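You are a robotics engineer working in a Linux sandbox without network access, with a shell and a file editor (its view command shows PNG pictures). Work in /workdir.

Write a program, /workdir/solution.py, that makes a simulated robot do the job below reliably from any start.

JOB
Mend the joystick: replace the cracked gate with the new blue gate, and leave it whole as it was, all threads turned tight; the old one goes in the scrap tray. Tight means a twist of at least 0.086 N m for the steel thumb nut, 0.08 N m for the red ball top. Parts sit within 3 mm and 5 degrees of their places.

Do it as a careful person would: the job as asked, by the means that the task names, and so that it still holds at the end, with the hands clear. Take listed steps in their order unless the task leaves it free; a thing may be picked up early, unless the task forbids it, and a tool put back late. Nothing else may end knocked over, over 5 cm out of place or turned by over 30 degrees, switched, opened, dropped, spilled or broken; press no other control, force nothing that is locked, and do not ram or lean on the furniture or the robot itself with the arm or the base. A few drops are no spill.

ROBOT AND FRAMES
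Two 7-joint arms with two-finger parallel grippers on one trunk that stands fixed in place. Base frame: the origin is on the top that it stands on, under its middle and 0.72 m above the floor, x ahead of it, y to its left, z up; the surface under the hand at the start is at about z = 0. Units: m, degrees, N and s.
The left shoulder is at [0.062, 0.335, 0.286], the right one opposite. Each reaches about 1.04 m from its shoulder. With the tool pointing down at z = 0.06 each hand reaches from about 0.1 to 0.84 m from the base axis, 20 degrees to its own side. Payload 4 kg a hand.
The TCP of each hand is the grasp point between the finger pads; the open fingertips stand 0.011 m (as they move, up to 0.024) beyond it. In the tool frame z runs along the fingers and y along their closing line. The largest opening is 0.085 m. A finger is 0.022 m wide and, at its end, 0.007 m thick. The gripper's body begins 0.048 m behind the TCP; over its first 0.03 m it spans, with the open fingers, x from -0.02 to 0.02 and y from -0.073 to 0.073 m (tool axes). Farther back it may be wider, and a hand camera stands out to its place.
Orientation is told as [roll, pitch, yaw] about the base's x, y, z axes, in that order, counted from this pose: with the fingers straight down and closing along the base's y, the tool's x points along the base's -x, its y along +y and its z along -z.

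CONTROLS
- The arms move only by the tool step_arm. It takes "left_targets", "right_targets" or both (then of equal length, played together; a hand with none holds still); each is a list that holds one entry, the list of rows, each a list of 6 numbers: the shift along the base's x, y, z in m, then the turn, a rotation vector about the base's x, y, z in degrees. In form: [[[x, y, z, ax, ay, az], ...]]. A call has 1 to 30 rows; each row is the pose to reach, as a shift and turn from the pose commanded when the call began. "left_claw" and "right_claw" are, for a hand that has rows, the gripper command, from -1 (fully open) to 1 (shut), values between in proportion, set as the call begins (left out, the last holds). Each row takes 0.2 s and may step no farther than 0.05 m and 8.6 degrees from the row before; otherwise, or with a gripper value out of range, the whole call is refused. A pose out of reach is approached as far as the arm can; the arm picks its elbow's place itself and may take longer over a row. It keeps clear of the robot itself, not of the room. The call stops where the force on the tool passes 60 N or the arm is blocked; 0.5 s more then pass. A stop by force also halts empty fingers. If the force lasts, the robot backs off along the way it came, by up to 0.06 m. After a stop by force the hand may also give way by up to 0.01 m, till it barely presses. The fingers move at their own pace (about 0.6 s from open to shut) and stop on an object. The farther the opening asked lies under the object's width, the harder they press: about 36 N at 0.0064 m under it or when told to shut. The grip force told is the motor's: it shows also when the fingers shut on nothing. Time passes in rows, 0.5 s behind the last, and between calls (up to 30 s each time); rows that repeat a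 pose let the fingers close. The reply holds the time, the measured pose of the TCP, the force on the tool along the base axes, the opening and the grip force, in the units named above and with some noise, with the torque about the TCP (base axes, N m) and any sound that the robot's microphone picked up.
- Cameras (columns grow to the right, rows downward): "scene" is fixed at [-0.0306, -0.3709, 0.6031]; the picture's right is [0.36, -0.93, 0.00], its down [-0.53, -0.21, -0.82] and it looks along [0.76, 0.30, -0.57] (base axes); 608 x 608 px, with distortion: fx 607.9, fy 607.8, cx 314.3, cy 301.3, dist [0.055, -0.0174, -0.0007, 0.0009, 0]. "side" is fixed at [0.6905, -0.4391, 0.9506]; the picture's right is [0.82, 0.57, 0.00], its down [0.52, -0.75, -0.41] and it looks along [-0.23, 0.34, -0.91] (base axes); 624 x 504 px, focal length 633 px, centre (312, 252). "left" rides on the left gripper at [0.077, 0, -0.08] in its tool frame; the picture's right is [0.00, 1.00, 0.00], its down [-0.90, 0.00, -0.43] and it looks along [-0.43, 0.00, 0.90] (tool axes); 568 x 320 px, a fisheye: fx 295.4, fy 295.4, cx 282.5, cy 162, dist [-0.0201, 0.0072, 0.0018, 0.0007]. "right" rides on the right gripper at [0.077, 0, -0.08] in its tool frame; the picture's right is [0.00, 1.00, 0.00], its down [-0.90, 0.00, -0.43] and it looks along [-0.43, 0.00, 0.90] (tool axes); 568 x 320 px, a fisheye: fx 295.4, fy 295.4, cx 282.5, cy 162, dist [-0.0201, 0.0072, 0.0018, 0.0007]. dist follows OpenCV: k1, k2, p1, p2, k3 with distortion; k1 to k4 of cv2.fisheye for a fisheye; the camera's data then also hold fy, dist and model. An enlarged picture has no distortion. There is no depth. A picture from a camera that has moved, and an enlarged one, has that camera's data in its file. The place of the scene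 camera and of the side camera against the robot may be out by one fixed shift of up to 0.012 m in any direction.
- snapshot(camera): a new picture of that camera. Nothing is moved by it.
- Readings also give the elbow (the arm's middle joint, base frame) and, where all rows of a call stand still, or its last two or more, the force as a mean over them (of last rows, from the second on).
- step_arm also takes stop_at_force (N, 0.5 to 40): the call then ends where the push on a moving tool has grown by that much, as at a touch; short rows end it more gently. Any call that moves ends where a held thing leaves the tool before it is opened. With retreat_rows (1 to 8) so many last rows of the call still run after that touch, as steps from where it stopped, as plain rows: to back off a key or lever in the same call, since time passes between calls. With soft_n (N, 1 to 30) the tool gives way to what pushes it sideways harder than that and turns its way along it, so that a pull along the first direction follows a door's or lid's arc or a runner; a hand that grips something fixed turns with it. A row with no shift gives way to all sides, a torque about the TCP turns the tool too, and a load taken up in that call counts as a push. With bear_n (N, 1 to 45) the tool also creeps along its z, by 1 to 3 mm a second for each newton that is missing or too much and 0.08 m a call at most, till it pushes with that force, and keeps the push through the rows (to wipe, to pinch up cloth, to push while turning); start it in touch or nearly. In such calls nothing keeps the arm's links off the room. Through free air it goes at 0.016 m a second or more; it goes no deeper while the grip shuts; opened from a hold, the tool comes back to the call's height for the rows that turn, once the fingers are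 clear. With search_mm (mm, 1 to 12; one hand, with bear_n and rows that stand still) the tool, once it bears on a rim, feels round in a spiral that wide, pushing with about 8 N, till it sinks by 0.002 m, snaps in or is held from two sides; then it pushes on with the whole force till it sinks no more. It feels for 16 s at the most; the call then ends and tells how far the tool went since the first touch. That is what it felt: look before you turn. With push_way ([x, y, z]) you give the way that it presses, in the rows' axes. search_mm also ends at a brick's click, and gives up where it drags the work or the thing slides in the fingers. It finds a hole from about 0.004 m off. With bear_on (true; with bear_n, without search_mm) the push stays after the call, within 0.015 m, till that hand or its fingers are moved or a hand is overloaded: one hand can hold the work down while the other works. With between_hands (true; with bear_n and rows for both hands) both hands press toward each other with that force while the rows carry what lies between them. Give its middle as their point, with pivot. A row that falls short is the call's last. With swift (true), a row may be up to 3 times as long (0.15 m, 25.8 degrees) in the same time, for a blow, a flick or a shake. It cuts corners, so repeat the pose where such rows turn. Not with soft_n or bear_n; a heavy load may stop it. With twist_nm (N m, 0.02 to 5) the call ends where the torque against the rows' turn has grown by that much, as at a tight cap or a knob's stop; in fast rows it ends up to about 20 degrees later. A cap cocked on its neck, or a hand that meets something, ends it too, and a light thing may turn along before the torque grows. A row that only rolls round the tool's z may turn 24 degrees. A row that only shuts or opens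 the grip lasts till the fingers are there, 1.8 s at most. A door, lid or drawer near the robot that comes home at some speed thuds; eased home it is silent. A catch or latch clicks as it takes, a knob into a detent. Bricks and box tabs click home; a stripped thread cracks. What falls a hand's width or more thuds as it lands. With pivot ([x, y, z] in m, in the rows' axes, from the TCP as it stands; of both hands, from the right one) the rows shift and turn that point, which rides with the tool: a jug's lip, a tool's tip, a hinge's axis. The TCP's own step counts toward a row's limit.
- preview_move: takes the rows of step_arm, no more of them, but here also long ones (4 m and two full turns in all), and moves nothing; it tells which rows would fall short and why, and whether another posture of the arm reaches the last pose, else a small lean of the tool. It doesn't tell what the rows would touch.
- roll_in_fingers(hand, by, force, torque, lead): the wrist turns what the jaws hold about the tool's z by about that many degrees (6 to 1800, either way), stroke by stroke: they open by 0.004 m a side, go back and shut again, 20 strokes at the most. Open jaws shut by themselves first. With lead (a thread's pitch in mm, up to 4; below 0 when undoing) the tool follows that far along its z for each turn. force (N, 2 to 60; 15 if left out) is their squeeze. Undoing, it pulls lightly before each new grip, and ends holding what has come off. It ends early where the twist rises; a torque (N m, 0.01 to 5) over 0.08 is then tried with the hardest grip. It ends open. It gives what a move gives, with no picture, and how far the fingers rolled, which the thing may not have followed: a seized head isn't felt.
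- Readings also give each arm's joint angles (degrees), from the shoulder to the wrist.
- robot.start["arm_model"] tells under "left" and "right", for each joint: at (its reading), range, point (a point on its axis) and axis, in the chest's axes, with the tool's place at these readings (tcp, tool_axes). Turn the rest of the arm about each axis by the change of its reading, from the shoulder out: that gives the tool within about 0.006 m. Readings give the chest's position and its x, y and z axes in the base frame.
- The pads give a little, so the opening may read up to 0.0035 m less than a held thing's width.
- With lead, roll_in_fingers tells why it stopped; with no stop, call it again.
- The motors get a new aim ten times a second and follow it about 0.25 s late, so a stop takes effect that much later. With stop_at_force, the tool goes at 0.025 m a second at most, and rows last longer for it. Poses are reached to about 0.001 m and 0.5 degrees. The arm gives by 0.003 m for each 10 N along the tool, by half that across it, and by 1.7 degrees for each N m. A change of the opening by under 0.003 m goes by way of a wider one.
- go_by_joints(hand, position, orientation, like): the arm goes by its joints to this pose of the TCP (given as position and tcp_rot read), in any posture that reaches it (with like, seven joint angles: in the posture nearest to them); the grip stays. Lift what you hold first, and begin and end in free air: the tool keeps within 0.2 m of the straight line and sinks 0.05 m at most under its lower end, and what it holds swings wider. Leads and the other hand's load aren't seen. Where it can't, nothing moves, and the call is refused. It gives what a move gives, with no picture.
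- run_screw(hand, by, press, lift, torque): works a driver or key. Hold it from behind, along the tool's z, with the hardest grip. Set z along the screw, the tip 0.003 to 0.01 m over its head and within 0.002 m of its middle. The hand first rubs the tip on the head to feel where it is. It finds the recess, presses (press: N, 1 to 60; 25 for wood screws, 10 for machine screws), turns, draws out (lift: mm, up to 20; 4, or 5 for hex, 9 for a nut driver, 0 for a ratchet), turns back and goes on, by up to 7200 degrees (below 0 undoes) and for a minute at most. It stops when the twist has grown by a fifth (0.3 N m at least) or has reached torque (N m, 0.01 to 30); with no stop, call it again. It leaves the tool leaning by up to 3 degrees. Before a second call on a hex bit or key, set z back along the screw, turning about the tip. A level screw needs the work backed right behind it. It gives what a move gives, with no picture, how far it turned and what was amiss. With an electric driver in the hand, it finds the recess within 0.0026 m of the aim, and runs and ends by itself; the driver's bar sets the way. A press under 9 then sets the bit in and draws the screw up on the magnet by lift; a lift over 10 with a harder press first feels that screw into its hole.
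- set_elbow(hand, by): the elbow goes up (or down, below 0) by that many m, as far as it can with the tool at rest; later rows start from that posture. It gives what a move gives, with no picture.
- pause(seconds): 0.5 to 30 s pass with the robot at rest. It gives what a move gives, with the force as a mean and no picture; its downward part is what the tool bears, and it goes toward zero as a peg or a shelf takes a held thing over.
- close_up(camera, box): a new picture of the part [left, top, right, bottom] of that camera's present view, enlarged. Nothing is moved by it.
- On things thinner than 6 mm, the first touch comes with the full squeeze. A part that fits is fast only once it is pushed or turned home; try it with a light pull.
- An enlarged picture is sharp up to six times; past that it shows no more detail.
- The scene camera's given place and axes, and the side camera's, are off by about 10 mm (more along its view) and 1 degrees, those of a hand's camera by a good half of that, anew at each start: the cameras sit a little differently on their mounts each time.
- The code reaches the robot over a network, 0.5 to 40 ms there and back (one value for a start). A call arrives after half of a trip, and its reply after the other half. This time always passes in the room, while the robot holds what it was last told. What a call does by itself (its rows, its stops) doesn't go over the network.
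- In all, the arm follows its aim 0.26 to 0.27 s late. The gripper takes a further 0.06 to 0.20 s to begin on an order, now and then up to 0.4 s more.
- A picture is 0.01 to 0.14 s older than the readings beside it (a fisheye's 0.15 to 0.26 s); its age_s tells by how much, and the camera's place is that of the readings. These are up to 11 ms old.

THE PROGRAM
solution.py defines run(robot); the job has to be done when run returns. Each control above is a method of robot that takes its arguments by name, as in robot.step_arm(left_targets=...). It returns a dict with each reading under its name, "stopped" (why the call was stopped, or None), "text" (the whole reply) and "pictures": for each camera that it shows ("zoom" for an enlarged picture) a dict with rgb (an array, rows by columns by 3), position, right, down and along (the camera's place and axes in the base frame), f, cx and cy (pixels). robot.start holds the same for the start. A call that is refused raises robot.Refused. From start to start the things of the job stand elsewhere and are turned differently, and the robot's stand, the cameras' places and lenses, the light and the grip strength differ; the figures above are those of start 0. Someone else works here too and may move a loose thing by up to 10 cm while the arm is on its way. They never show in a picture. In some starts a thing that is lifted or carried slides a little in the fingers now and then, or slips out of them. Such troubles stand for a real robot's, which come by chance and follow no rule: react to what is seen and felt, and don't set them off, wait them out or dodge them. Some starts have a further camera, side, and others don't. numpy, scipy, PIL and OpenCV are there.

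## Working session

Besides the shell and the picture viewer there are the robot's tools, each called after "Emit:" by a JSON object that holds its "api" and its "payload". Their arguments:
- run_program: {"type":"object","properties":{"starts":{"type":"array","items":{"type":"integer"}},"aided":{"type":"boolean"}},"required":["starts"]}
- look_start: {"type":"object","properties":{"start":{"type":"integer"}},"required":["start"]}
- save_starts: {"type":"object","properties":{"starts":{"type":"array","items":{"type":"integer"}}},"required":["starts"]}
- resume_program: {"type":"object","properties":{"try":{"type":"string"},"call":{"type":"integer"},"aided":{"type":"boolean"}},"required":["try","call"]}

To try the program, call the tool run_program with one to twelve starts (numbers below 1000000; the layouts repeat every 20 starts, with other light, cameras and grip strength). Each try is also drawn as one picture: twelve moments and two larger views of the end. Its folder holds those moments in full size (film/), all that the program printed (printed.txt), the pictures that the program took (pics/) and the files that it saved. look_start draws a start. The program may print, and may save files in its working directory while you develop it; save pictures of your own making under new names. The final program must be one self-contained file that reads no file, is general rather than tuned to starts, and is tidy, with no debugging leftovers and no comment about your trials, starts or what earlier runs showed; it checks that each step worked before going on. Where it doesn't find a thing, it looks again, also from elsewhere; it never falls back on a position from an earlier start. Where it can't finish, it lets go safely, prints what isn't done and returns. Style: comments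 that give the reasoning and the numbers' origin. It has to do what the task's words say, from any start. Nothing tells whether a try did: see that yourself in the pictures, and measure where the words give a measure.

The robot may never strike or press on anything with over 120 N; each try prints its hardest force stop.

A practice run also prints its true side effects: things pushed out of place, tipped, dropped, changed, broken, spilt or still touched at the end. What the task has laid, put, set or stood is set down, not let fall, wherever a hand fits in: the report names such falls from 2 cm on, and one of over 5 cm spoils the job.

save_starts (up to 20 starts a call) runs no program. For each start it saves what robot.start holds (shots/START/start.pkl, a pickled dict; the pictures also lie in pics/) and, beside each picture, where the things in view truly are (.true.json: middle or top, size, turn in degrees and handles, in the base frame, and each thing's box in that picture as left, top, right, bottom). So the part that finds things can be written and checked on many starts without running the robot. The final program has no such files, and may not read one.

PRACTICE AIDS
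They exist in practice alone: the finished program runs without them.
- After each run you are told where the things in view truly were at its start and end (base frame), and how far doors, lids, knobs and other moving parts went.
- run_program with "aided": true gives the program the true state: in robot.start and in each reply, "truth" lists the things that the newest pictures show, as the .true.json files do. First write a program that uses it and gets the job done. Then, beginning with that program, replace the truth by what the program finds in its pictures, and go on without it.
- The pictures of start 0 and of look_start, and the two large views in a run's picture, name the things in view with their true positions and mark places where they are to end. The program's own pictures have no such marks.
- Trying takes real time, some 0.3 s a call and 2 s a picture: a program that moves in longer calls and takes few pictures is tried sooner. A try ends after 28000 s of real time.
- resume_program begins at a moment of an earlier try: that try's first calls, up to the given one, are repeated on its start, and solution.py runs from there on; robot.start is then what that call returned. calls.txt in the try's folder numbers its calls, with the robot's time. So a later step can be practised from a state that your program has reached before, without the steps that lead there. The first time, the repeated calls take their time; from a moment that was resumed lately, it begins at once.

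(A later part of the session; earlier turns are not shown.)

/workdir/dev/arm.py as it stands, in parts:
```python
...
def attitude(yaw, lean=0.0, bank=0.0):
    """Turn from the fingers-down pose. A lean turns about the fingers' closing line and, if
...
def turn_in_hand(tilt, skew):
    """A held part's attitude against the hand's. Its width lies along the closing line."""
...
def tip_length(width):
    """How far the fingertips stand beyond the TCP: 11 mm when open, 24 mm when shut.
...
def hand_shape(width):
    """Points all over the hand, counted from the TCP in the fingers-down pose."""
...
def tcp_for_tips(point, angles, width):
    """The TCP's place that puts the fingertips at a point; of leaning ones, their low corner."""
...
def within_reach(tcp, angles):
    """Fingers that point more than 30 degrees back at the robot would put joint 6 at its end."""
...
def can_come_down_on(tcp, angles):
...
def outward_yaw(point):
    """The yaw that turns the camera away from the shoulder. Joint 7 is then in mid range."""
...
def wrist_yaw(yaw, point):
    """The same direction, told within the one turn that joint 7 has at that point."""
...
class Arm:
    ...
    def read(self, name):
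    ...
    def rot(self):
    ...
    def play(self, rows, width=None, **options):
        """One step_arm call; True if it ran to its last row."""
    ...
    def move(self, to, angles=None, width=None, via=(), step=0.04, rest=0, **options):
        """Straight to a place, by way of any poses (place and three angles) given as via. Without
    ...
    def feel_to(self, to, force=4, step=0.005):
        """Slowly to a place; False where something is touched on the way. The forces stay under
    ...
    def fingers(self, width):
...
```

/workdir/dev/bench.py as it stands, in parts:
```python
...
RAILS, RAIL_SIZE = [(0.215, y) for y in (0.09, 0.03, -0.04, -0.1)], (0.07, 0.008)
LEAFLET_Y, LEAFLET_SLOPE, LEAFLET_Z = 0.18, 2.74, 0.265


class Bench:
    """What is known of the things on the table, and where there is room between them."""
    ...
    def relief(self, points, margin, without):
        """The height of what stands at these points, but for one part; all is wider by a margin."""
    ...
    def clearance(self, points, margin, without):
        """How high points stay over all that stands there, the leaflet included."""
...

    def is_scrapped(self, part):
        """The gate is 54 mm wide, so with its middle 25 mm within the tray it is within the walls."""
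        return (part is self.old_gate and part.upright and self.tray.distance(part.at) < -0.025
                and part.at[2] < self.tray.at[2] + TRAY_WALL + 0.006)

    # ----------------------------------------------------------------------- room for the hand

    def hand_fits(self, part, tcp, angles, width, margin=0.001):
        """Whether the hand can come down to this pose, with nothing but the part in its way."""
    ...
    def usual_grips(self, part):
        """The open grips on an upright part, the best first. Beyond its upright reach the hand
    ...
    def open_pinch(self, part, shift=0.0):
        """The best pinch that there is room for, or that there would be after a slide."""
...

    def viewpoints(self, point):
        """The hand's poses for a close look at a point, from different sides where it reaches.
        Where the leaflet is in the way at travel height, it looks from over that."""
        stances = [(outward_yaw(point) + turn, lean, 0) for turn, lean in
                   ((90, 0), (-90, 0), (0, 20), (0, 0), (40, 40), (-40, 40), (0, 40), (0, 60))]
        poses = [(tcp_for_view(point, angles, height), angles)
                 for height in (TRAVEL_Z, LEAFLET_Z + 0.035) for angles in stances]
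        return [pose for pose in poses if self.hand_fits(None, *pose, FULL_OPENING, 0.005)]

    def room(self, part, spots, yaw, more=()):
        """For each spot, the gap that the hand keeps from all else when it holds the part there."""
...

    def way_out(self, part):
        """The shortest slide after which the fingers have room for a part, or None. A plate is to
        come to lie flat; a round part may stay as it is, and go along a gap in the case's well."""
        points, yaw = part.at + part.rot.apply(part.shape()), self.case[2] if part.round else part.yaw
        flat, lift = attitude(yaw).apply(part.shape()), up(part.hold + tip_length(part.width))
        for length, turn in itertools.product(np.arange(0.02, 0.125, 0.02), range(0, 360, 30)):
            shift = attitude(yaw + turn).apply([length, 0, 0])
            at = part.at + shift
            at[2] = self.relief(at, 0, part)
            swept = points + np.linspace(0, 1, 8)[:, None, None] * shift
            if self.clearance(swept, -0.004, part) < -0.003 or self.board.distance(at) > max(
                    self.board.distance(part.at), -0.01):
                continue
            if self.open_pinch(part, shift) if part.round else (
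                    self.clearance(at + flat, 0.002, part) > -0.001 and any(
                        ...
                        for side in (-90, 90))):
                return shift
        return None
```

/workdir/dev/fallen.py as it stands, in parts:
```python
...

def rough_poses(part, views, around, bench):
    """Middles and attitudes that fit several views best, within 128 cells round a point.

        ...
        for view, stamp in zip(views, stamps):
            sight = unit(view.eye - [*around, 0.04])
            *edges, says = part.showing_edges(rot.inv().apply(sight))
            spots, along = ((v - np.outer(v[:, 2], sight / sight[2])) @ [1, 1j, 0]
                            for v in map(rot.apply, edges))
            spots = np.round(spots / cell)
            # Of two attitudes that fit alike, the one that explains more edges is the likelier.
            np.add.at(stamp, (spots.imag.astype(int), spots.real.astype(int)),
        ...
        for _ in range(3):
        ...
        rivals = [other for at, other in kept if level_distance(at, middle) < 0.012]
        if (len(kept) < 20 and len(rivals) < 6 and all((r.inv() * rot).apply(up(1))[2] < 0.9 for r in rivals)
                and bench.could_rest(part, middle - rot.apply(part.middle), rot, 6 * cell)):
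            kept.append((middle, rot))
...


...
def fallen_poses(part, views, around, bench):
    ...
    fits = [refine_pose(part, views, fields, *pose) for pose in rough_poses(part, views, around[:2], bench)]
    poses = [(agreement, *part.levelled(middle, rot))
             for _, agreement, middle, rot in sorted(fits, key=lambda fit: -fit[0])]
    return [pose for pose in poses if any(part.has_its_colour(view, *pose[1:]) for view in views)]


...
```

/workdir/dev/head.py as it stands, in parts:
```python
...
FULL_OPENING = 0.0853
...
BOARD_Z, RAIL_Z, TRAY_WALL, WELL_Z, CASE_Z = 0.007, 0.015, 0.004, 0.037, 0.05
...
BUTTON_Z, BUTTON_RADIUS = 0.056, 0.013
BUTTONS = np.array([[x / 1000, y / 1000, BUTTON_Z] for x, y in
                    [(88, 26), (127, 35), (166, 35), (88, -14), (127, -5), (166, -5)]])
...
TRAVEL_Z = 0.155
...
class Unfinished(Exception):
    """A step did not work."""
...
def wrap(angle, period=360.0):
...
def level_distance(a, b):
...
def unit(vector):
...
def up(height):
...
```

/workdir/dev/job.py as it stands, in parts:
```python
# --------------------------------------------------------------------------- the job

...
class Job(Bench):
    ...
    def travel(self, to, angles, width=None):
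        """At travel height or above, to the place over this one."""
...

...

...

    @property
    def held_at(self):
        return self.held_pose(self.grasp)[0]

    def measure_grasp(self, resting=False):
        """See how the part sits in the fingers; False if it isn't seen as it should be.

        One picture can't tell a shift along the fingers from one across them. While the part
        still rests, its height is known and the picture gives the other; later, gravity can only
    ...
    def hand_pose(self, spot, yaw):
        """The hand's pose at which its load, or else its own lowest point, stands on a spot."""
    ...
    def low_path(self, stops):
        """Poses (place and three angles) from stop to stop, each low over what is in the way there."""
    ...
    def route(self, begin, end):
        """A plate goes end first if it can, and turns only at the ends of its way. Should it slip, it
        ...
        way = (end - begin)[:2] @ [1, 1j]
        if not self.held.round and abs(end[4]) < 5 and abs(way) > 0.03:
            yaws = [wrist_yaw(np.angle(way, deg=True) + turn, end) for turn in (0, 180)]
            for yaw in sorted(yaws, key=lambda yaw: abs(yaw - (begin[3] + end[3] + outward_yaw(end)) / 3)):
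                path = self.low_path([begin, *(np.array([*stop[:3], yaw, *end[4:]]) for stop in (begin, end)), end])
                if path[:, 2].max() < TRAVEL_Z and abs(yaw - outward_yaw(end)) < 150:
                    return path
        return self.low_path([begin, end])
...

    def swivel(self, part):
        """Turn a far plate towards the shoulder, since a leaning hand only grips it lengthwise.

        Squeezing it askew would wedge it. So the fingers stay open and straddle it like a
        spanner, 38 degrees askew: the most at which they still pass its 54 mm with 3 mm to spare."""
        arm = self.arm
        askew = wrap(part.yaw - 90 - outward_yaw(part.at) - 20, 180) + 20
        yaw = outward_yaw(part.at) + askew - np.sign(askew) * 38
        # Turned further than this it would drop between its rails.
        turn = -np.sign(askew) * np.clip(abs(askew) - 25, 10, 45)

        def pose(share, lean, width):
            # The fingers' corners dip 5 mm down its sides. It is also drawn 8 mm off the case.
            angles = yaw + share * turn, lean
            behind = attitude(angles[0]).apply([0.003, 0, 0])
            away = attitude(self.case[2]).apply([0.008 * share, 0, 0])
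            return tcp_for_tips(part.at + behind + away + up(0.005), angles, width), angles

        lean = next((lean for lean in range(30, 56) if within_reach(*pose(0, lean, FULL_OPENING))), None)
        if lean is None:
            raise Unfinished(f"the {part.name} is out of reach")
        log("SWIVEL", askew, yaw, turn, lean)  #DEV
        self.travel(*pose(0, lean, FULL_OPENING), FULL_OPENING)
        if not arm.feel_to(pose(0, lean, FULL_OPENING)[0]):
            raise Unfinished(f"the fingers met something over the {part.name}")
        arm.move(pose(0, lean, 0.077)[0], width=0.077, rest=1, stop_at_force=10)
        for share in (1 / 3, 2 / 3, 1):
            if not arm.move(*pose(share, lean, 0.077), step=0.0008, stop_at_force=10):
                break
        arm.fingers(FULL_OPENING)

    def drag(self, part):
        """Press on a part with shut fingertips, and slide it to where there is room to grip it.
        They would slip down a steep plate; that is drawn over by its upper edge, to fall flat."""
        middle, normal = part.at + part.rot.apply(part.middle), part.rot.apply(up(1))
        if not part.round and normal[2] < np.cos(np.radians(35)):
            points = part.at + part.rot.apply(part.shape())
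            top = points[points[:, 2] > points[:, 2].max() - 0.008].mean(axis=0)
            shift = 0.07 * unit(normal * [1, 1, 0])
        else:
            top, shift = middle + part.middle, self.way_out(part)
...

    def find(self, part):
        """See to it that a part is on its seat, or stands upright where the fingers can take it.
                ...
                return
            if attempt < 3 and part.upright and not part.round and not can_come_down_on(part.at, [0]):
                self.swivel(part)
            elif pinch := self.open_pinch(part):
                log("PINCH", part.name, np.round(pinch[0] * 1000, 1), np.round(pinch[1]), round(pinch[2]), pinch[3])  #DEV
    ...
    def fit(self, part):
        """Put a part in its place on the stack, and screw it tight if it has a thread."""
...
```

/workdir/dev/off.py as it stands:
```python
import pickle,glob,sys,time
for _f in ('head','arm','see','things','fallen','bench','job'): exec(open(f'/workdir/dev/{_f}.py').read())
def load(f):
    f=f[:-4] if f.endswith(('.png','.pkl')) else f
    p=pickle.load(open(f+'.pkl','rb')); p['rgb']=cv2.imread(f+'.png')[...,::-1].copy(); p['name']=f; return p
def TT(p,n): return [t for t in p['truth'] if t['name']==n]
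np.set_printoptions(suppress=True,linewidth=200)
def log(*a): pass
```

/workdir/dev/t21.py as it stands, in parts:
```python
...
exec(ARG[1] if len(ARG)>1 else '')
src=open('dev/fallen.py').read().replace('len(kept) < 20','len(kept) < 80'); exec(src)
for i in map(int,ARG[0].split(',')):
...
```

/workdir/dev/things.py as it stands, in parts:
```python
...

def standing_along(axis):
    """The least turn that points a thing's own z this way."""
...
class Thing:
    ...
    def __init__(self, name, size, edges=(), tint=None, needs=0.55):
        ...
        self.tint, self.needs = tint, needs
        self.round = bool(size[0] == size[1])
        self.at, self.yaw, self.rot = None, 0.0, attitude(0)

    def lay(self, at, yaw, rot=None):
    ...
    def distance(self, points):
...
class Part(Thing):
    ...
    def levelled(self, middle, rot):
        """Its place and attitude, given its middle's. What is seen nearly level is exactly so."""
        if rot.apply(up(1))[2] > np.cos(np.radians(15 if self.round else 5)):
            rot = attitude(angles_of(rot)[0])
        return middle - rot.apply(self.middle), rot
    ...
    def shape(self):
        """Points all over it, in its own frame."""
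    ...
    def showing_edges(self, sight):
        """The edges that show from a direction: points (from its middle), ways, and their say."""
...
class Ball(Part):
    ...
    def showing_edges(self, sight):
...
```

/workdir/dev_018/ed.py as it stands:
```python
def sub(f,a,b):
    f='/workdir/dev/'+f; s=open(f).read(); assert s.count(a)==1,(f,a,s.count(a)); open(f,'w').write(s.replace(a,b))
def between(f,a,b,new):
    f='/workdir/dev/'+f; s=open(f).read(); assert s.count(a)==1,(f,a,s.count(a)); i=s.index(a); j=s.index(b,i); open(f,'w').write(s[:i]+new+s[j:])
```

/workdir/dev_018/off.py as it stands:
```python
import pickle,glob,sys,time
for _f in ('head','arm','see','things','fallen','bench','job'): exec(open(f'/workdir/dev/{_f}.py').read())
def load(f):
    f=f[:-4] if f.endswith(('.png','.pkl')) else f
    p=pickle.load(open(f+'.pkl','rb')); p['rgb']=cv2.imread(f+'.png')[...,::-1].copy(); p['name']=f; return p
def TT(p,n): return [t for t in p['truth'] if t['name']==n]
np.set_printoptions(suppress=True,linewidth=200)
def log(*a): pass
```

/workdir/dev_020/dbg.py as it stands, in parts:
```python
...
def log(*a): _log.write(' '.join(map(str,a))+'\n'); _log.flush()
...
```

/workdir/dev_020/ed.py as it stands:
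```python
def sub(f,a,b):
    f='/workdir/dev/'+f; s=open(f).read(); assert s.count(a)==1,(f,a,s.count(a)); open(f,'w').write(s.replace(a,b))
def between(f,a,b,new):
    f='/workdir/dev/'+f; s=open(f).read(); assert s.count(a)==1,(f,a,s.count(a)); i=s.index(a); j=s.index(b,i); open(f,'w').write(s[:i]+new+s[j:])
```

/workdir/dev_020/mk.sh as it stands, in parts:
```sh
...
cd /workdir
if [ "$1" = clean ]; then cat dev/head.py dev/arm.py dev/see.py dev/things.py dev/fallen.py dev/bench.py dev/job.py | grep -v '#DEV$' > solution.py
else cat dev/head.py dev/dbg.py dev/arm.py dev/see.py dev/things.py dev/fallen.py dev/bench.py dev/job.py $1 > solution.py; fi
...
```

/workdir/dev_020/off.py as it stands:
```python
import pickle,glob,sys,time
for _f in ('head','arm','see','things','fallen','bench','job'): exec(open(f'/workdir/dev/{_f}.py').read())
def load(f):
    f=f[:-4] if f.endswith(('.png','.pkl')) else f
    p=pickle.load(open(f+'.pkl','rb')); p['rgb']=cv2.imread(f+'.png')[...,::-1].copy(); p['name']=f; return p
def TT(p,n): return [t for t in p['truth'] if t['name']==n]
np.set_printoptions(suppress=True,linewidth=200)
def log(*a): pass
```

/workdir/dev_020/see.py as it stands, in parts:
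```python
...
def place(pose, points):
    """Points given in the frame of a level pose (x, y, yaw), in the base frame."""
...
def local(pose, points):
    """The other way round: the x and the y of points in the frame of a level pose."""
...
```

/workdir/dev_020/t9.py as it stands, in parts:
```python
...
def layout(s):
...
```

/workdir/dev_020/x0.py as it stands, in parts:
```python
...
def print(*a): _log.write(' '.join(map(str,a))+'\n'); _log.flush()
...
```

```bash
cd /workdir; export OMP_NUM_THREADS=1; python3 dev/t14.py 'runs/018_*' 'runs/020_*' 'runs/021_*'; python3 - <<'E'
import pickle,numpy as np
D=pickle.load(open('dev/falls.pkl','rb'))
for i,c in enumerate(D):
    if c['name'].split()[0] in('gate','cracked','blue'):
        t=c['T'][c['key']]; print(i,c['run'][5:],c['name'],np.round(c['point']*1000),t)
E
cat dev/t9.py
```

```text
179
1 018_start200 gate cover [ 598. -208.  103.] (array([ 0.594, -0.196,  0.054]), -79.0, 0.0)
2 018_start200 gate cover [ 610. -315.    7.] (array([ 0.609, -0.315,  0.01 ]), 95.0, 0.0)
3 018_start200 cracked gate [ 562. -165.  104.] (array([ 0.563, -0.165,  0.05 ]), 2.0, 17.0)
4 018_start200 cracked gate [ 562. -165.   46.] (array([ 0.563, -0.165,  0.05 ]), 2.0, 17.0)
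12 018_start202 gate cover [ 532. -257.   63.] (array([ 0.519, -0.277,  0.032]), 57.0, 52.0)
13 018_start202 gate cover [ 520. -275.   30.] (array([ 0.518, -0.278,  0.031]), 55.0, 50.0)
14 018_start202 gate cover [ 520. -276.   30.] (array([ 0.518, -0.278,  0.031]), 55.0, 50.0)
18 018_start203 gate cover [ 444. -302.   62.] (array([ 0.43 , -0.298,  0.01 ]), 77.0, 0.0)
33 018_start207 gate cover [ 423. -309.   43.] (array([ 0.423, -0.308,  0.01 ]), 89.0, 0.0)
34 018_start207 blue gate [ 842. -126.   52.] (array([ 0.841, -0.127,  0.02 ]), -39.0, 0.0)
35 018_start207 gate cover [ 426. -303.   61.] (array([ 0.426, -0.303,  0.01 ]), 86.0, 0.0)
40 020_start208 cracked gate [ 404. -155.   23.] (array([ 0.403, -0.154,  0.027]), -91.0, 13.0)
41 020_start208 cracked gate [ 372. -292.    7.] (array([ 0.372, -0.292,  0.012]), 179.0, 0.0)
42 020_start208 blue gate [ 548. -152.   81.] (array([ 0.548, -0.151,  0.042]), 1.0, 0.0)
43 020_start208 gate cover [ 548. -219.  104.] (array([ 0.549, -0.239,  0.047]), 0.0, 45.0)
44 020_start208 gate cover [ 548. -237.   45.] (array([ 0.549, -0.239,  0.047]), 0.0, 45.0)
49 020_start209 cracked gate [ 449. -157.   60.] (array([ 0.433, -0.161,  0.028]), -92.0, 13.0)
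50 020_start209 cracked gate [ 400. -291.    7.] (array([ 0.401, -0.291,  0.012]), 179.0, 0.0)
51 020_start209 gate cover [ 582. -320.   63.] (array([ 0.583, -0.319,  0.01 ]), -1.0, 0.0)
64 020_start211 gate cover [ 499. -308.   62.] (array([ 0.499, -0.309,  0.01 ]), -44.0, 0.0)
69 020_start212 gate cover [549. -99.  78.] (array([ 0.55 , -0.1  ,  0.036]), -153.0, 30.0)
70 020_start212 gate cover [517. -64.   7.] (array([ 0.519, -0.064,  0.01 ]), 99.0, 0.0)
71 020_start212 cracked gate [ 530. -183.  103.] (array([ 0.53 , -0.183,  0.056]), 77.0, 0.0)
78 020_start213 gate cover [ 461. -272.   62.] (array([ 0.457, -0.264,  0.034]), -56.0, 24.0)
79 020_start213 gate cover [ 459. -263.   32.] (array([ 0.457, -0.264,  0.034]), -56.0, 24.0)
80 020_start213 gate cover [ 434. -295.    7.] (array([ 0.434, -0.296,  0.01 ]), 3.0, 0.0)
81 020_start213 blue gate [ 672. -166.   69.] (array([ 0.672, -0.167,  0.062]), -13.0, 0.0)
88 020_start215 blue gate [ 841. -105.   64.] (array([ 0.842, -0.108,  0.033]), -46.0, 35.0)
89 020_start215 blue gate [ 839. -107.   31.] (array([ 0.842, -0.108,  0.033]), -46.0, 35.0)
90 020_start215 blue gate [ 839. -107.   30.] (array([ 0.844, -0.112,  0.02 ]), -30.0, 0.0)
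91 020_start215 blue gate [ 844. -113.   15.] (array([ 0.85 , -0.111,  0.02 ]), -44.0, 0.0)
92 020_start215 gate cover [ 600. -204.   79.] (array([ 0.6  , -0.204,  0.05 ]), 11.0, 0.0)
93 020_start215 gate cover [ 601. -203.   55.] (array([ 0.6  , -0.204,  0.05 ]), 11.0, 0.0)
99 021_start208 gate cover [ 542. -248.   39.] (array([ 0.542, -0.25 ,  0.041]), 0.0, 36.0)
100 021_start208 gate cover [ 548. -300.    7.] (array([ 0.548, -0.3  ,  0.01 ]), -1.0, 0.0)
101 021_start208 cracked gate [ 547. -150.   70.] (array([ 0.547, -0.151,  0.042]), 0.0, 0.0)
102 021_start208 gate cover [ 548. -298.   40.] (array([ 0.547, -0.297,  0.01 ]), 0.0, 0.0)
111 021_start210 gate cover [ 593. -105.   77.] (array([ 0.598, -0.104,  0.036]), 23.0, 29.0)
112 021_start210 gate cover [574. -82.   7.] (array([ 0.574, -0.081,  0.01 ]), 13.0, 0.0)
113 021_start210 cracked gate [ 436. -172.   11.] (array([ 0.436, -0.172,  0.016]), 12.0, 0.0)
114 021_start210 blue gate [ 856. -109.   15.] (array([ 0.856, -0.108,  0.02 ]), -152.0, 180.0)
115 021_start210 blue gate [ 856. -109.   15.] (array([ 0.856, -0.108,  0.02 ]), -152.0, 180.0)
122 021_start211 blue gate [ 884. -124.   57.] (array([ 0.884, -0.124,  0.02 ]), -43.0, 0.0)
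130 021_start214 gate cover [ 462. -222.   62.] (array([ 0.462, -0.223,  0.01 ]), -86.0, 0.0)
134 021_start214 cracked gate [660.  -9.  11.] (array([ 0.66 , -0.008,  0.015]), 116.0, 4.0)
135 021_start214 cracked gate [660.  -9.  11.] (array([ 0.66 , -0.008,  0.015]), 116.0, 4.0)
138 021_start216 cracked gate [ 488. -206.   33.] (array([ 0.485, -0.206,  0.036]), -85.0, 24.0)
139 021_start216 cracked gate [ 480. -308.   13.] (array([ 0.48 , -0.309,  0.018]), 6.0, 0.0)
140 021_start216 blue gate [ 829. -157.    7.] (array([ 0.829, -0.157,  0.012]), 7.0, 0.0)
141 021_start216 blue gate [ 830. -157.    7.] (array([ 0.829, -0.157,  0.012]), 7.0, 0.0)
143 021_start217 gate cover [ 589. -152.  102.] (array([ 0.586, -0.141,  0.051]), -164.0, 53.0)
144 021_start217 gate cover [ 584. -118.   15.] (array([ 0.586, -0.141,  0.051]), -164.0, 53.0)
145 021_start217 gate cover [558. -77.  23.] (array([ 0.561, -0.072,  0.01 ]), 95.0, 0.0)
146 021_start217 cracked gate [ 539. -196.   76.] (array([ 0.527, -0.199,  0.047]), 82.0, 40.0)
147 021_start217 cracked gate [ 392. -298.    7.] (array([ 0.392, -0.298,  0.012]), 4.0, 0.0)
148 021_start217 gate cover [563. -76.  27.] (array([ 0.563, -0.076,  0.01 ]), 15.0, 0.0)
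164 021_start218 cracked gate [ 422. -203.   25.] (array([ 0.421, -0.203,  0.029]), -92.0, 15.0)
165 021_start218 cracked gate [ 430. -333.   13.] (array([ 0.429, -0.333,  0.018]), 92.0, 0.0)
166 021_start218 gate cover [ 573. -236.   80.] (array([ 0.572, -0.236,  0.05 ]), -7.0, 0.0)
167 021_start218 gate cover [ 572. -236.   48.] (array([ 0.572, -0.236,  0.05 ]), -7.0, 0.0)
174 021_start219 gate cover [ 526. -232.  104.] (array([ 0.526, -0.232,  0.057]), -39.0, 10.0)
175 021_start219 gate cover [ 455. -321.    7.] (array([ 0.455, -0.321,  0.01 ]), -87.0, 0.0)
176 021_start219 blue gate [ 836. -124.   63.] (array([ 0.835, -0.125,  0.02 ]), -41.0, 0.0)
exec(open('dev/off.py').read())
sys.path.insert(0,'.'); from truth import truth
class R: start=pickle.load(open('shots/0/start.pkl','rb'))
def layout(s):
    T=truth(s); j=Job(R); k=T['joystick case']; j.set_case(np.array([*place([*k['centre'][:2],k['yaw']],[-0.068,0,0])[:2],k['yaw']]))
    g=T['blue gate']; j.new_gate.lay([*g['centre'][:2],0.015],g['yaw']); j.board.lay(place([*g['centre'][:2],g['yaw']],[-0.215,-0.06,0]),g['yaw'])
    t=T['scrap tray']; j.tray.lay([*t['centre'][:2],0.007],t['yaw']); return j
if __name__=='__main__':
  for s in range(20):
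    j=layout(s); t0=time.time(); g=j.usual_grips(j.new_gate)
    out=f'{s:2d} blue {[w[2] for w in g]} far {not can_come_down_on(j.new_gate.at,[0]):d} vp {len(j.viewpoints(j.new_gate.at))} {len(j.viewpoints(j.tray.at))}'
    def sd(spot,yaw): j.held.lay(spot,yaw); j.held.astray=False; j.held=None
    j.set_down=sd
    for p in (j.ball,j.sleeve,*j.nuts,j.cover,j.new_gate):
        p.on_stack=False; p.astray=True; j.held=p; j.arm.load=p.width; j.grasp=np.array([0,0,-p.hold-tip_length(p.width),0,0])
        try:
            j.put_aside(p); b=local(j.board.pose,p.at)*1000; g=j.usual_grips(p)
            out+=f' | {j.room(p,p.at[None],p.yaw)[0]*1000:3.0f} {b[0]:4.0f} {b[1]:4.0f} {p.yaw-j.board.yaw:3.0f} c{local(j.case,p.at)[0]*1000:4.0f} g{len(g)} v{len(j.viewpoints(p.at))}'
        except Unfinished as e: out+=' | none'
    print(out,'%.1fs'%(time.time()-t0))
```

```bash
cd /workdir; export OMP_NUM_THREADS=1; cp -r dev dev_021; P=3,12,13,43,44,69,78,88,99,111,138,143,144,146,174,1,71,81
(python3 dev/t19.py $P > /tmp/old.txt 2>&1 &) ; sleep 3; python3 - <<'E'
exec(open('/workdir/dev/ed.py').read())
sub('fallen.py','''            sight = unit(view.eye - [*around, 0.04])
            *edges, says = part.showing_edges(rot.inv().apply(sight))
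            spots, along = ((v - np.outer(v[:, 2], sight / sight[2])) @ [1, 1j, 0]
                            for v in map(rot.apply, edges))
            spots = np.round(spots / cell)
''','''            eye = view.eye - [*around, 0.04]
            points, ways, says = part.showing_edges(rot.inv().apply(unit(eye)))
            spots, ahead = (cast(rot.apply(p), eye) for p in (points, points + 0.0001 * ways))
            spots, along = np.round(spots / cell), ahead - spots
''')
sub('fallen.py','''def rough_poses(''','''def cast(points, eye):
    """Where the lines of sight to these points meet the level plane through the origin, as x + iy."""
    return (eye + (points - eye) * eye[2] / (eye[2] - points[:, 2:])) @ [1, 1j, 0]


def rough_poses(''')
E
python3 dev/t19.py $P > /tmp/new.txt 2>&1; sleep 5; cat /tmp/old.txt; echo; cat /tmp/new.txt
```

```text
Still running in the background as job /tmp/bash_jobs.1000/836e9049d87f (pid 8823).
```

```bash
cat /tmp/bash_jobs.1000/836e9049d87f/stdout /tmp/bash_jobs.1000/836e9049d87f/stderr
```

```text
3 200 crack t17 33s  0.86 e0.7 t19 | 0.86 e0.7 t18 | 0.86 e0.7 t19 
12 202 gate  t52 38s  0.57 e0.4 t53 | 0.39 e55.2 t71 | 0.30 e90.0 t7 
13 202 gate  t50 39s  0.56 e1.0 t51 | 0.37 e70.6 t78 | 0.27 e90.0 t12 
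43 208 gate  t45 42s  0.66 e0.9 t45 | 0.20 e106.9 t40 | 0.17 e76.7 t50 
44 208 gate  t45 39s  0.64 e1.0 t45 | 0.33 e43.1 t64 | 0.20 e54.2 t7 
69 212 gate  t30 40s  0.61 e1.9 t31 | 0.35 e84.3 t84 | 0.34 e86.2 t78 
78 213 gate  t24 42s  0.69 e1.0 t24 | 0.68 e1.0 t24 | 0.36 e57.9 t81 
88 215 blue  t35 33s  0.84 e1.7 t36 | 0.83 e1.1 t36 | 0.66 e0.8 t31 
99 208 gate  t36 36s  0.69 e0.5 t36 | 0.21 e66.7 t15 
111 210 gate  t29 39s  0.59 e0.6 t29 | 0.33 e65.2 t73 | 0.23 e88.1 t12 
138 216 crack t24 32s  0.86 e1.2 t24 | 0.86 e1.0 t24 | 0.87 e0.8 t23 
143 217 gate  t53 40s  0.34 e40.6 t61 | 0.29 e2.2 t62 | 0.28 e31.0 t53 
144 217 gate  t53 38s  0.38 e60.7 t77 | 0.28 e84.0 t67 | 0.26 e67.3 t66 
146 217 crack t40 33s  0.83 e0.6 t40 | 0.82 e0.9 t40 | 0.62 e2.3 t34 
174 219 gate  t10 39s  0.74 e0.3 t10 | 0.74 e0.3 t10 | 0.74 e0.3 t10 
1 200 gate  t0 38s  0.70 e0.6 t0 | 0.64 e0.7 t0 | 0.62 e2.5 t0 
71 212 crack t0 31s  0.90 e0.9 t0 | 0.89 e0.9 t0 | 0.89 e0.9 t0 
81 213 blue  t0 34s  0.85 e0.4 t0 | 0.85 e0.5 t0 | 0.85 e0.7 t0 

3 200 crack t17 33s  0.86 e0.7 t19 | 0.86 e0.7 t18 | 0.86 e0.8 t18 
12 202 gate  t52 37s  0.60 e74.4 t88 | 0.57 e0.4 t53 | 0.25 e26.3 t65 
13 202 gate  t50 37s  0.56 e1.0 t51 | 0.28 e90.0 t13 | 0.27 e88.7 t24 
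43 208 gate  t45 45s  0.66 e0.9 t45 | 0.21 e69.6 t18 | 0.16 e92.4 t41 
44 208 gate  t45 41s  0.65 e1.0 t45 | 0.18 e67.0 t27 | 0.16 e69.9 t11 
69 212 gate  t30 39s  0.61 e1.7 t31 | 0.42 e74.4 t105 | 0.35 e69.1 t54 
78 213 gate  t24 36s  0.69 e1.0 t24 | 0.68 e1.0 t24 | 0.34 e94.1 t88 
88 215 blue  t35 31s  0.84 e1.8 t36 | 0.84 e1.7 t36 | 0.82 e0.6 t35 
99 208 gate  t36 38s  0.70 e0.4 t36 | 0.20 e66.4 t16 | 0.20 e65.8 t0 
111 210 gate  t29 39s  0.59 e0.6 t29 | 0.23 e70.0 t7 | 0.23 e88.1 t12 
138 216 crack t24 31s  0.86 e1.2 t24 | 0.86 e1.3 t24 | 0.87 e1.2 t24 
143 217 gate  t53 39s  0.56 e1.6 t53 | 0.32 e62.6 t66 | 0.28 e30.7 t57 
144 217 gate  t53 41s  0.32 e56.6 t77 | 0.25 e49.3 t15 | 0.25 e49.4 t13 
146 217 crack t40 31s  0.83 e0.8 t40 | 0.82 e0.9 t40 | 0.52 e1.5 t34 
174 219 gate  t10 40s  0.74 e0.3 t10 | 0.74 e0.3 t10 | 0.73 e0.3 t10 
1 200 gate  t0 38s  0.70 e0.6 t0 | 0.69 e0.8 t0 | 0.32 e59.8 t72 
71 212 crack t0 31s  0.90 e0.9 t0 | 0.89 e0.9 t0 | 0.89 e0.9 t0 
81 213 blue  t0 33s  0.85 e0.4 t0 | 0.85 e0.6 t0 | 0.85 e0.7 t0 
```

```bash
cd /workdir; export OMP_NUM_THREADS=1; python3 - <<'E'
exec(open('/workdir/dev/ed.py').read())
sub('fallen.py','''    poses = [(agreement, *part.levelled(middle, rot))
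             for _, agreement, middle, rot in sorted(fits, key=lambda fit: -fit[0])]
''','''    # A fit counts 2 per cent less for each centimetre that it lies from where it was sought.
    fits.sort(key=lambda fit: -fit[0] * (1 - 2 * level_distance(fit[2], around)))
    poses = [(agreement, *part.levelled(middle, rot)) for _, agreement, middle, rot in fits]
''')
between('bench.py','    def is_scrapped','    # ------','''    def is_scrapped(self, part):
        """The gate is 54 mm wide, so with its middle 25 mm within the tray it is within the walls.
        A tray that stands half on the board slants by 4 degrees, and its floor with it."""
        return (part is self.old_gate and self.tray.distance(part.at) < -0.025
                and part.slant < 9 and part.at[2] < BOARD_Z + TRAY_WALL + 0.005)

''')
sub('things.py','''    @property
    def upright(self):
        return self.rot.apply(up(1))[2] > np.cos(np.radians(15 if self.round else 5))
''','''    @property
    def slant(self):
        return slant_of(self.rot)

    @property
    def upright(self):
        return self.slant < self.level_within
''')
sub('things.py','''        self.round = bool(size[0] == size[1])
''','''        self.round = bool(size[0] == size[1])
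        self.level_within = 15 if self.round else 5  # pictures tell a small thing's slant less well
''')
sub('things.py','''        if rot.apply(up(1))[2] > np.cos(np.radians(15 if self.round else 5)):
''','''        if slant_of(rot) < self.level_within:
''')
sub('things.py','''def standing_along(''','''def slant_of(rot):
    return np.degrees(np.arccos(np.clip(rot.apply(up(1))[2], -1, 1)))


def standing_along(''')
sub('fallen.py','''        if (len(kept) < 20 and len(rivals) < 6 and all((r.inv() * rot).apply(up(1))[2] < 0.9 for r in rivals)
''','''        if (len(kept) < 20 and len(rivals) < 6 and all(slant_of(r.inv() * rot) > 26 for r in rivals)
''')
between('bench.py','    def way_out','\n\n\n' if False else '        return None\n','''    def slides(self, part, begin):
        """The straight slides that nothing bars and that keep a part on the board, the shortest
        first. They run along the case's walls, or in steps of 15 degrees from these."""
        points = part.at + begin + part.rot.apply(part.shape())
        limit = max(self.board.distance(part.at), -0.01)
        for length, turn in itertools.product(np.arange(0.02, 0.165, 0.02), range(0, 360, 15)):
            shift = attitude(self.case[2] + turn).apply([length, 0, 0])
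            swept = points + np.linspace(0, 1, 8)[:, None, None] * shift
            if (self.board.distance(part.at + begin + shift) < limit
                    and self.clearance(swept, -0.004, part) > -0.003):
                yield shift

    def has_room_after(self, part, shift):
        """A plate is to come to lie flat; a round part may stay as it is, as in a gap of the well."""
        if part.round:
            return self.open_pinch(part, shift) is not None
        at, lift = part.at + shift, up(part.hold + tip_length(part.width))
        at[2] = self.relief(at, 0, part)
        return any(self.hand_fits(part, at + lift, [part.yaw + side], part.width + 0.008, 0.004)
                   for side in (-90, 90)) and self.clearance(
            at + attitude(part.yaw).apply(part.shape()), 0.002, part) > -0.001

    def ways_out(self, part):
        """Slides after which the fingers have room for a part. A plate behind the case needs two,
        to get round its corner; of these the first is given."""
        firsts = list(self.slides(part, np.zeros(3)))
        yield from (first for first in firsts if self.has_room_after(part, first))
        yield from (first for first in firsts if not part.round and any(
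            self.has_room_after(part, first + second) for second in self.slides(part, first)))
XXXX''')
sub('bench.py','XXXX        return None\n','')
between('job.py','    def swivel','    def find(','''    def swivel(self, part):
        """Turn a far plate towards the shoulder, since a leaning hand only grips it lengthwise.
        False if there is no room for that."""
        arm, poses = self.arm, self.swivel_poses(part)
        log("SWIVEL", poses and np.round(poses[0][1]), poses and np.round(poses[-1][1]))  #DEV
        if not poses:
            return False
        self.travel(*poses[0], FULL_OPENING)
        if not arm.feel_to(poses[0][0]):
            raise Unfinished(f"the fingers met something over the {part.name}")
        arm.move(poses[1][0], width=SPANNER_WIDTH, rest=1, stop_at_force=10)
        for pose in poses[2:]:
            if not arm.move(*pose, step=0.0008, stop_at_force=10):
                break
        arm.fingers(FULL_OPENING)
        return True

    def drag(self, part):
        """Press on a part with shut fingertips, and slide it to where there is room to grip it.
        They would slip down a steep plate; that is drawn over by its upper edge, to fall flat."""
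        if not part.round and part.slant > 35:
            points = part.at + part.rot.apply(part.shape())
            top = points[points[:, 2] > points[:, 2].max() - 0.008].mean(axis=0)
            shifts = [0.07 * unit(part.rot.apply(up(1)) * [1, 1, 0])]
        else:
            top, shifts = part.at + part.rot.apply(part.middle) + part.middle, self.ways_out(part)
        # A part that lies on the buttons is never pressed on.
        if part.distance(place(self.case, BUTTONS)).min() < BUTTON_RADIUS and top[2] > CASE_Z:
            shifts = []
        stances = [(outward_yaw(top) + turn, lean, 0)
                   for lean in (0, 20, 30, 45) for turn in (0, 45, -45, 90, -90)]
        for shift, angles in ((shift, angles) for shift in shifts for angles in stances):
            tcp = tcp_for_tips(top, angles, 0)
            if all(self.hand_fits(part, tcp + share * shift, angles, 0) for share in (0, 0.5, 1)):
                log("DRAG", part.name, shift, np.round(angles))  #DEV
                part.astray = True
                self.travel(tcp, angles, 0)
                self.arm.feel_to(tcp - up(0.004), force=3)
                rows = [[*shift * share, 0, 0, 0] for share in np.linspace(0, 1, 30)]
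                self.arm.play(rows, bear_n=6, push_way=[0, 0, -1])
                return
        part.failed_grips.clear()
        raise Unfinished(f"there is no way to get at the {part.name}")

''')
sub('job.py','''            if attempt < 3 and part.upright and not part.round and not can_come_down_on(part.at, [0]):
                self.swivel(part)
            elif pinch''','''            if attempt < 3 and self.swivel(part):
                continue
            if pinch''')
sub('bench.py','''    def viewpoints(''','''    def swivel_poses(self, part):
        """The hand's poses for turning a plate that is beyond its upright reach; none without room.

        Squeezing it askew would wedge it. So the fingers stay open and straddle it like a
        spanner, 38 degrees askew: the most at which they still pass its 54 mm with 3 mm to spare."""
        def pose(share, width):
            # The fingers' corners dip 5 mm down its sides. It is also drawn 8 mm off the case.
            angles = yaw + share * turn, lean
            behind = attitude(angles[0]).apply([0.003, 0, 0])
            away = attitude(self.case[2]).apply([0.008 * share, 0, 0])
            return tcp_for_tips(part.at + behind + away + up(0.005), angles, width), angles

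        if part.round or not part.upright or can_come_down_on(part.at, [0]):
            return []
        # Where it lies square to the hand, the clockwise way keeps the hand off the leaflet.
        nearer = wrap(part.yaw - 90 - outward_yaw(part.at) - 20, 180) + 20
        for askew, lean in itertools.product((nearer, nearer - np.sign(nearer) * 180), range(30, 56)):
            yaw = outward_yaw(part.at) + askew - np.sign(askew) * 38
            # Turned further than this it would drop between its rails.
            turn = -np.sign(askew) * np.clip(abs(askew) - 25, 10, 45)
            if self.hand_fits(part, *pose(0, FULL_OPENING), FULL_OPENING):
                return [pose(0, FULL_OPENING), *(pose(share / 3, SPANNER_WIDTH) for share in range(4))]
        return []

    def viewpoints(''')
sub('bench.py','''LEAFLET_Y, LEAFLET_SLOPE, LEAFLET_Z = 0.18, 2.74, 0.265
''','''LEAFLET_Y, LEAFLET_SLOPE, LEAFLET_Z = 0.18, 2.74, 0.265
# The opening at which fingers that straddle a gate 38 degrees askew just touch its sides.
SPANNER_WIDTH = 0.077
''')
sub('job.py','''        if not self.held.round and abs(end[4]) < 5 and abs(way) > 0.03:
''','''        if not self.held.round and abs(way) > 0.03:
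''')
sub('job.py','''                path = self.low_path([begin, *(np.array([*stop[:3], yaw, *end[4:]]) for stop in (begin, end)), end])
                if path[:, 2].max() < TRAVEL_Z and abs(yaw - outward_yaw(end)) < 150:
''','''                turned = [np.array([*stop[:3], yaw, *end[4:]]) for stop in (begin, end)]
                path = self.low_path([begin, *turned, end])
                if (path[:, 2].max() < TRAVEL_Z and abs(yaw - outward_yaw(end)) < 150
                        and all(within_reach(pose[:3], pose[3:]) for pose in path[1:-1])):
''')
E
cat > dev/t24.py <<'E'
__name__='x'; exec(open('dev/t9.py').read())
for s in range(20):
    j=layout(s); g=j.new_gate; P=j.swivel_poses(g)
    askew = wrap(g.yaw - 90 - outward_yaw(g.at) - 20, 180) + 20
    out=f'{s:2d} gap {local(j.case,g.at)[0]*1000-203-27:.0f} askew {askew:.0f} '+(str(np.round(P[0][1]))+str(np.round(P[-1][1]))+' reach %s'%[int(within_reach(*p)) for p in P] if P else 'none')
    if P:
        g.lay(g.at+attitude(j.case[2]).apply([0.004,0,0]),g.yaw+(P[-1][1][0]-P[0][1][0])*0.93)
    G=j.usual_grips(g)
    if G:
        tcp,angles,tilt,w=G[0]; j.held=g; j.arm.load=w
        for p in (j.ball,j.sleeve,*j.nuts,j.cover,j.old_gate): p.at=None
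        middle=attitude(*angles).inv().apply(g.at+g.middle-tcp)*[1,0,1]; j.grasp=np.array([*(middle-turn_in_hand(tilt,0).apply(g.middle)),tilt,0])
        j.before_leaflet=lambda points: 0.18-local(j.board.pose,points)[1]
        t,a=j.hand_pose(place(j.case,[0,0,0.07]),j.case[2])
        path=j.route(np.array([*tcp,wrist_yaw(angles[0],tcp),*angles[1:]]),np.array([*t,wrist_yaw(a[0],t),*a[1:]]))
        out+=f' grip {np.round(angles)} n{len(path)} yaw {np.round(path[[0,len(path)//2,-1],3])} z {np.round(path[::3,2]*1000).astype(int).tolist()}'
    print(out)
E
python3 dev/t24.py
```

```text
 0 gap 40 askew 81 none
 1 gap 35 askew 80 none
 2 gap 70 askew 78 none
 3 gap 63 askew 77 [-128.   30.][-173.   30.] reach [1, 1, 1, 1, 1] grip [-132.   25.    0.] n43 yaw [-132. -161.  -85.] z [52, 52, 52, 87, 94, 94, 94, 94, 94, 129, 129, 129, 129, 129, 129]
 4 gap 48 askew 76 [-129.   31.][-174.   31.] reach [1, 1, 1, 1, 1] grip [-133.   30.    0.] n44 yaw [-133. -171.  -94.] z [52, 52, 52, 94, 94, 94, 94, 94, 94, 129, 129, 129, 129, 129, 129]
 5 gap 54 askew 77 none
 6 gap 66 askew 77 [-128.   35.][-173.   35.] reach [1, 1, 1, 1, 1] grip [-132.   34.    0.] n46 yaw [-132. -176.  -88.] z [52, 52, 52, 52, 94, 94, 94, 94, 94, 129, 129, 129, 129, 129, 129, 129]
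 7 gap 19 askew 78 [-125.   30.][-170.   30.] reach [1, 1, 1, 1, 1] grip [-129.   25.    0.] n40 yaw [-129. -162.  -98.] z [52, 52, 87, 94, 94, 94, 94, 94, 129, 129, 129, 129, 129, 129]
 8 gap 61 askew 76 [-129.   30.][-174.   30.] reach [1, 1, 1, 1, 1] grip [-133.   25.    0.] n46 yaw [-133. -179.  -90.] z [52, 52, 52, 87, 94, 94, 94, 94, 94, 129, 129, 129, 129, 129, 129, 129]
 9 gap 53 askew 76 [-129.   31.][-174.   31.] reach [1, 1, 1, 1, 1] grip [-133.   30.    0.] n44 yaw [-133. -175.  -91.] z [52, 52, 52, 87, 94, 94, 94, 94, 94, 129, 129, 129, 129, 129, 129]
10 gap 46 askew 83 [-116.   40.][-161.   40.] reach [1, 1, 1, 1, 1] grip [-120.   38.    0.] n41 yaw [-120. -146.  -69.] z [52, 52, 87, 94, 94, 94, 94, 94, 129, 129, 129, 129, 129, 129]
11 gap 41 askew 79 none
12 gap 52 askew 81 [-118.   34.][-163.   34.] reach [1, 1, 1, 1, 1] grip [-122.   33.    0.] n43 yaw [-122. -151.  -62.] z [52, 52, 52, 94, 94, 94, 94, 94, 129, 129, 129, 129, 129, 129, 129]
13 gap 63 askew 77 [-126.   30.][-171.   30.] reach [1, 1, 1, 1, 1] grip [-130.   29.    0.] n45 yaw [-130. -167.  -86.] z [52, 52, 52, 87, 94, 94, 94, 94, 94, 129, 129, 129, 129, 129, 129]
14 gap 16 askew 78 [-124.   30.][-169.   30.] reach [1, 1, 1, 1, 1] grip [-128.   28.    0.] n39 yaw [-128. -157.  -90.] z [87, 87, 87, 94, 94, 94, 94, 94, 129, 129, 129, 129, 129]
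15 gap 35 askew 79 none
16 gap 70 askew 81 [-122.   43.][-167.   43.] reach [1, 1, 1, 1, 1] grip [-126.   40.    0.] n45 yaw [-126. -162.  -82.] z [51, 51, 51, 86, 93, 93, 93, 93, 93, 128, 128, 128, 128, 128, 128]
17 gap 39 askew 79 none
18 gap 26 askew 79 [-126.   30.][-171.   30.] reach [1, 1, 1, 1, 1] grip [-130.   25.    0.] n41 yaw [-130. -163.  -98.] z [52, 52, 87, 94, 94, 94, 94, 94, 129, 129, 129, 129, 129, 129]
19 gap 52 askew 78 [-125.   30.][-170.   30.] reach [1, 1, 1, 1, 1] grip [-129.   27.    0.] n44 yaw [-129. -168.  -83.] z [52, 52, 52, 94, 94, 94, 94, 94, 129, 129, 129, 129, 129, 129, 129]
```

```bash
cd /workdir; export OMP_NUM_THREADS=1; cat > /tmp/t.py <<'E'
__name__='x'; exec(open('dev/t9.py').read())
for s in (0,1,2,5,11,15,17,3):
    j=layout(s); part=g=j.new_gate
    askew = wrap(g.yaw - 90 - outward_yaw(g.at) - 20, 180) + 20
    yaw = outward_yaw(part.at) + askew - np.sign(askew) * 38
    for lean in (30,35,40,45,50,55):
        angles=yaw,lean; tcp=tcp_for_tips(part.at+attitude(yaw).apply([0.003,0,0])+up(0.005),angles,FULL_OPENING)
        pts=tcp+attitude(*angles).apply(hand_shape(FULL_OPENING))
        print(s,lean,np.round(g.at,3),within_reach(tcp,angles),can_come_down_on(tcp,angles),round(j.clearance(pts,0.001,part),4),round(np.min(pts[:,2]-j.relief(pts,0.001,part)),4))
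E
python3 /tmp/t.py
```

```text
0 30 [ 0.864 -0.127  0.015] True False -0.0012 -0.0012
0 35 [ 0.864 -0.127  0.015] True True -0.0071 -0.0071
0 40 [ 0.864 -0.127  0.015] True True -0.0089 -0.0089
0 45 [ 0.864 -0.127  0.015] True True -0.0109 -0.0109
0 50 [ 0.864 -0.127  0.015] True True -0.0182 -0.0182
0 55 [ 0.864 -0.127  0.015] True True -0.0214 -0.0214
1 30 [ 0.833 -0.11   0.015] True True -0.0012 -0.0012
1 35 [ 0.833 -0.11   0.015] True True -0.0071 -0.0071
1 40 [ 0.833 -0.11   0.015] True True -0.0089 -0.0089
1 45 [ 0.833 -0.11   0.015] True True -0.0109 -0.0109
1 50 [ 0.833 -0.11   0.015] True True -0.0182 -0.0182
1 55 [ 0.833 -0.11   0.015] True True -0.0214 -0.0214
2 30 [ 0.911 -0.137  0.015] False False 0.005 0.005
2 35 [ 0.911 -0.137  0.015] False False 0.005 0.005
2 40 [ 0.911 -0.137  0.015] False False 0.005 0.005
2 45 [ 0.911 -0.137  0.015] True True -0.0017 -0.0017
2 50 [ 0.911 -0.137  0.015] True True -0.0103 -0.0103
2 55 [ 0.911 -0.137  0.015] True True -0.0191 -0.0191
5 30 [ 0.873 -0.131  0.015] True False 0.0001 0.0001
5 35 [ 0.873 -0.131  0.015] True True -0.0024 -0.0024
5 40 [ 0.873 -0.131  0.015] True True -0.0051 -0.0051
5 45 [ 0.873 -0.131  0.015] True True -0.0087 -0.0087
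5 50 [ 0.873 -0.131  0.015] True True -0.0173 -0.0173
5 55 [ 0.873 -0.131  0.015] True True -0.0261 -0.0261
11 30 [ 0.881 -0.122  0.015] False False 0.0001 0.0001
11 35 [ 0.881 -0.122  0.015] True False -0.0024 -0.0024
11 40 [ 0.881 -0.122  0.015] True True -0.0051 -0.0051
11 45 [ 0.881 -0.122  0.015] True True -0.0087 -0.0087
11 50 [ 0.881 -0.122  0.015] True True -0.0173 -0.0173
11 55 [ 0.881 -0.122  0.015] True True -0.0261 -0.0261
15 30 [ 0.849 -0.102  0.015] True True -0.0012 -0.0012
15 35 [ 0.849 -0.102  0.015] True True -0.0031 -0.0031
15 40 [ 0.849 -0.102  0.015] True True -0.0089 -0.0089
15 45 [ 0.849 -0.102  0.015] True True -0.0109 -0.0109
15 50 [ 0.849 -0.102  0.015] True True -0.0173 -0.0173
15 55 [ 0.849 -0.102  0.015] True True -0.0261 -0.0261
17 30 [ 0.866 -0.118  0.015] True False 0.0001 0.0001
17 35 [ 0.866 -0.118  0.015] True True -0.0024 -0.0024
17 40 [ 0.866 -0.118  0.015] True True -0.0051 -0.0051
17 45 [ 0.866 -0.118  0.015] True True -0.0087 -0.0087
17 50 [ 0.866 -0.118  0.015] True True -0.0173 -0.0173
17 55 [ 0.866 -0.118  0.015] True True -0.0261 -0.0261
3 30 [ 0.846 -0.145  0.015] True True 0.005 0.005
3 35 [ 0.846 -0.145  0.015] True True 0.005 0.005
3 40 [ 0.846 -0.145  0.015] True True 0.005 0.005
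3 45 [ 0.846 -0.145  0.015] True True -0.0087 -0.0087
3 50 [ 0.846 -0.145  0.015] True True -0.0173 -0.0173
3 55 [ 0.846 -0.145  0.015] True True -0.0261 -0.0261
```

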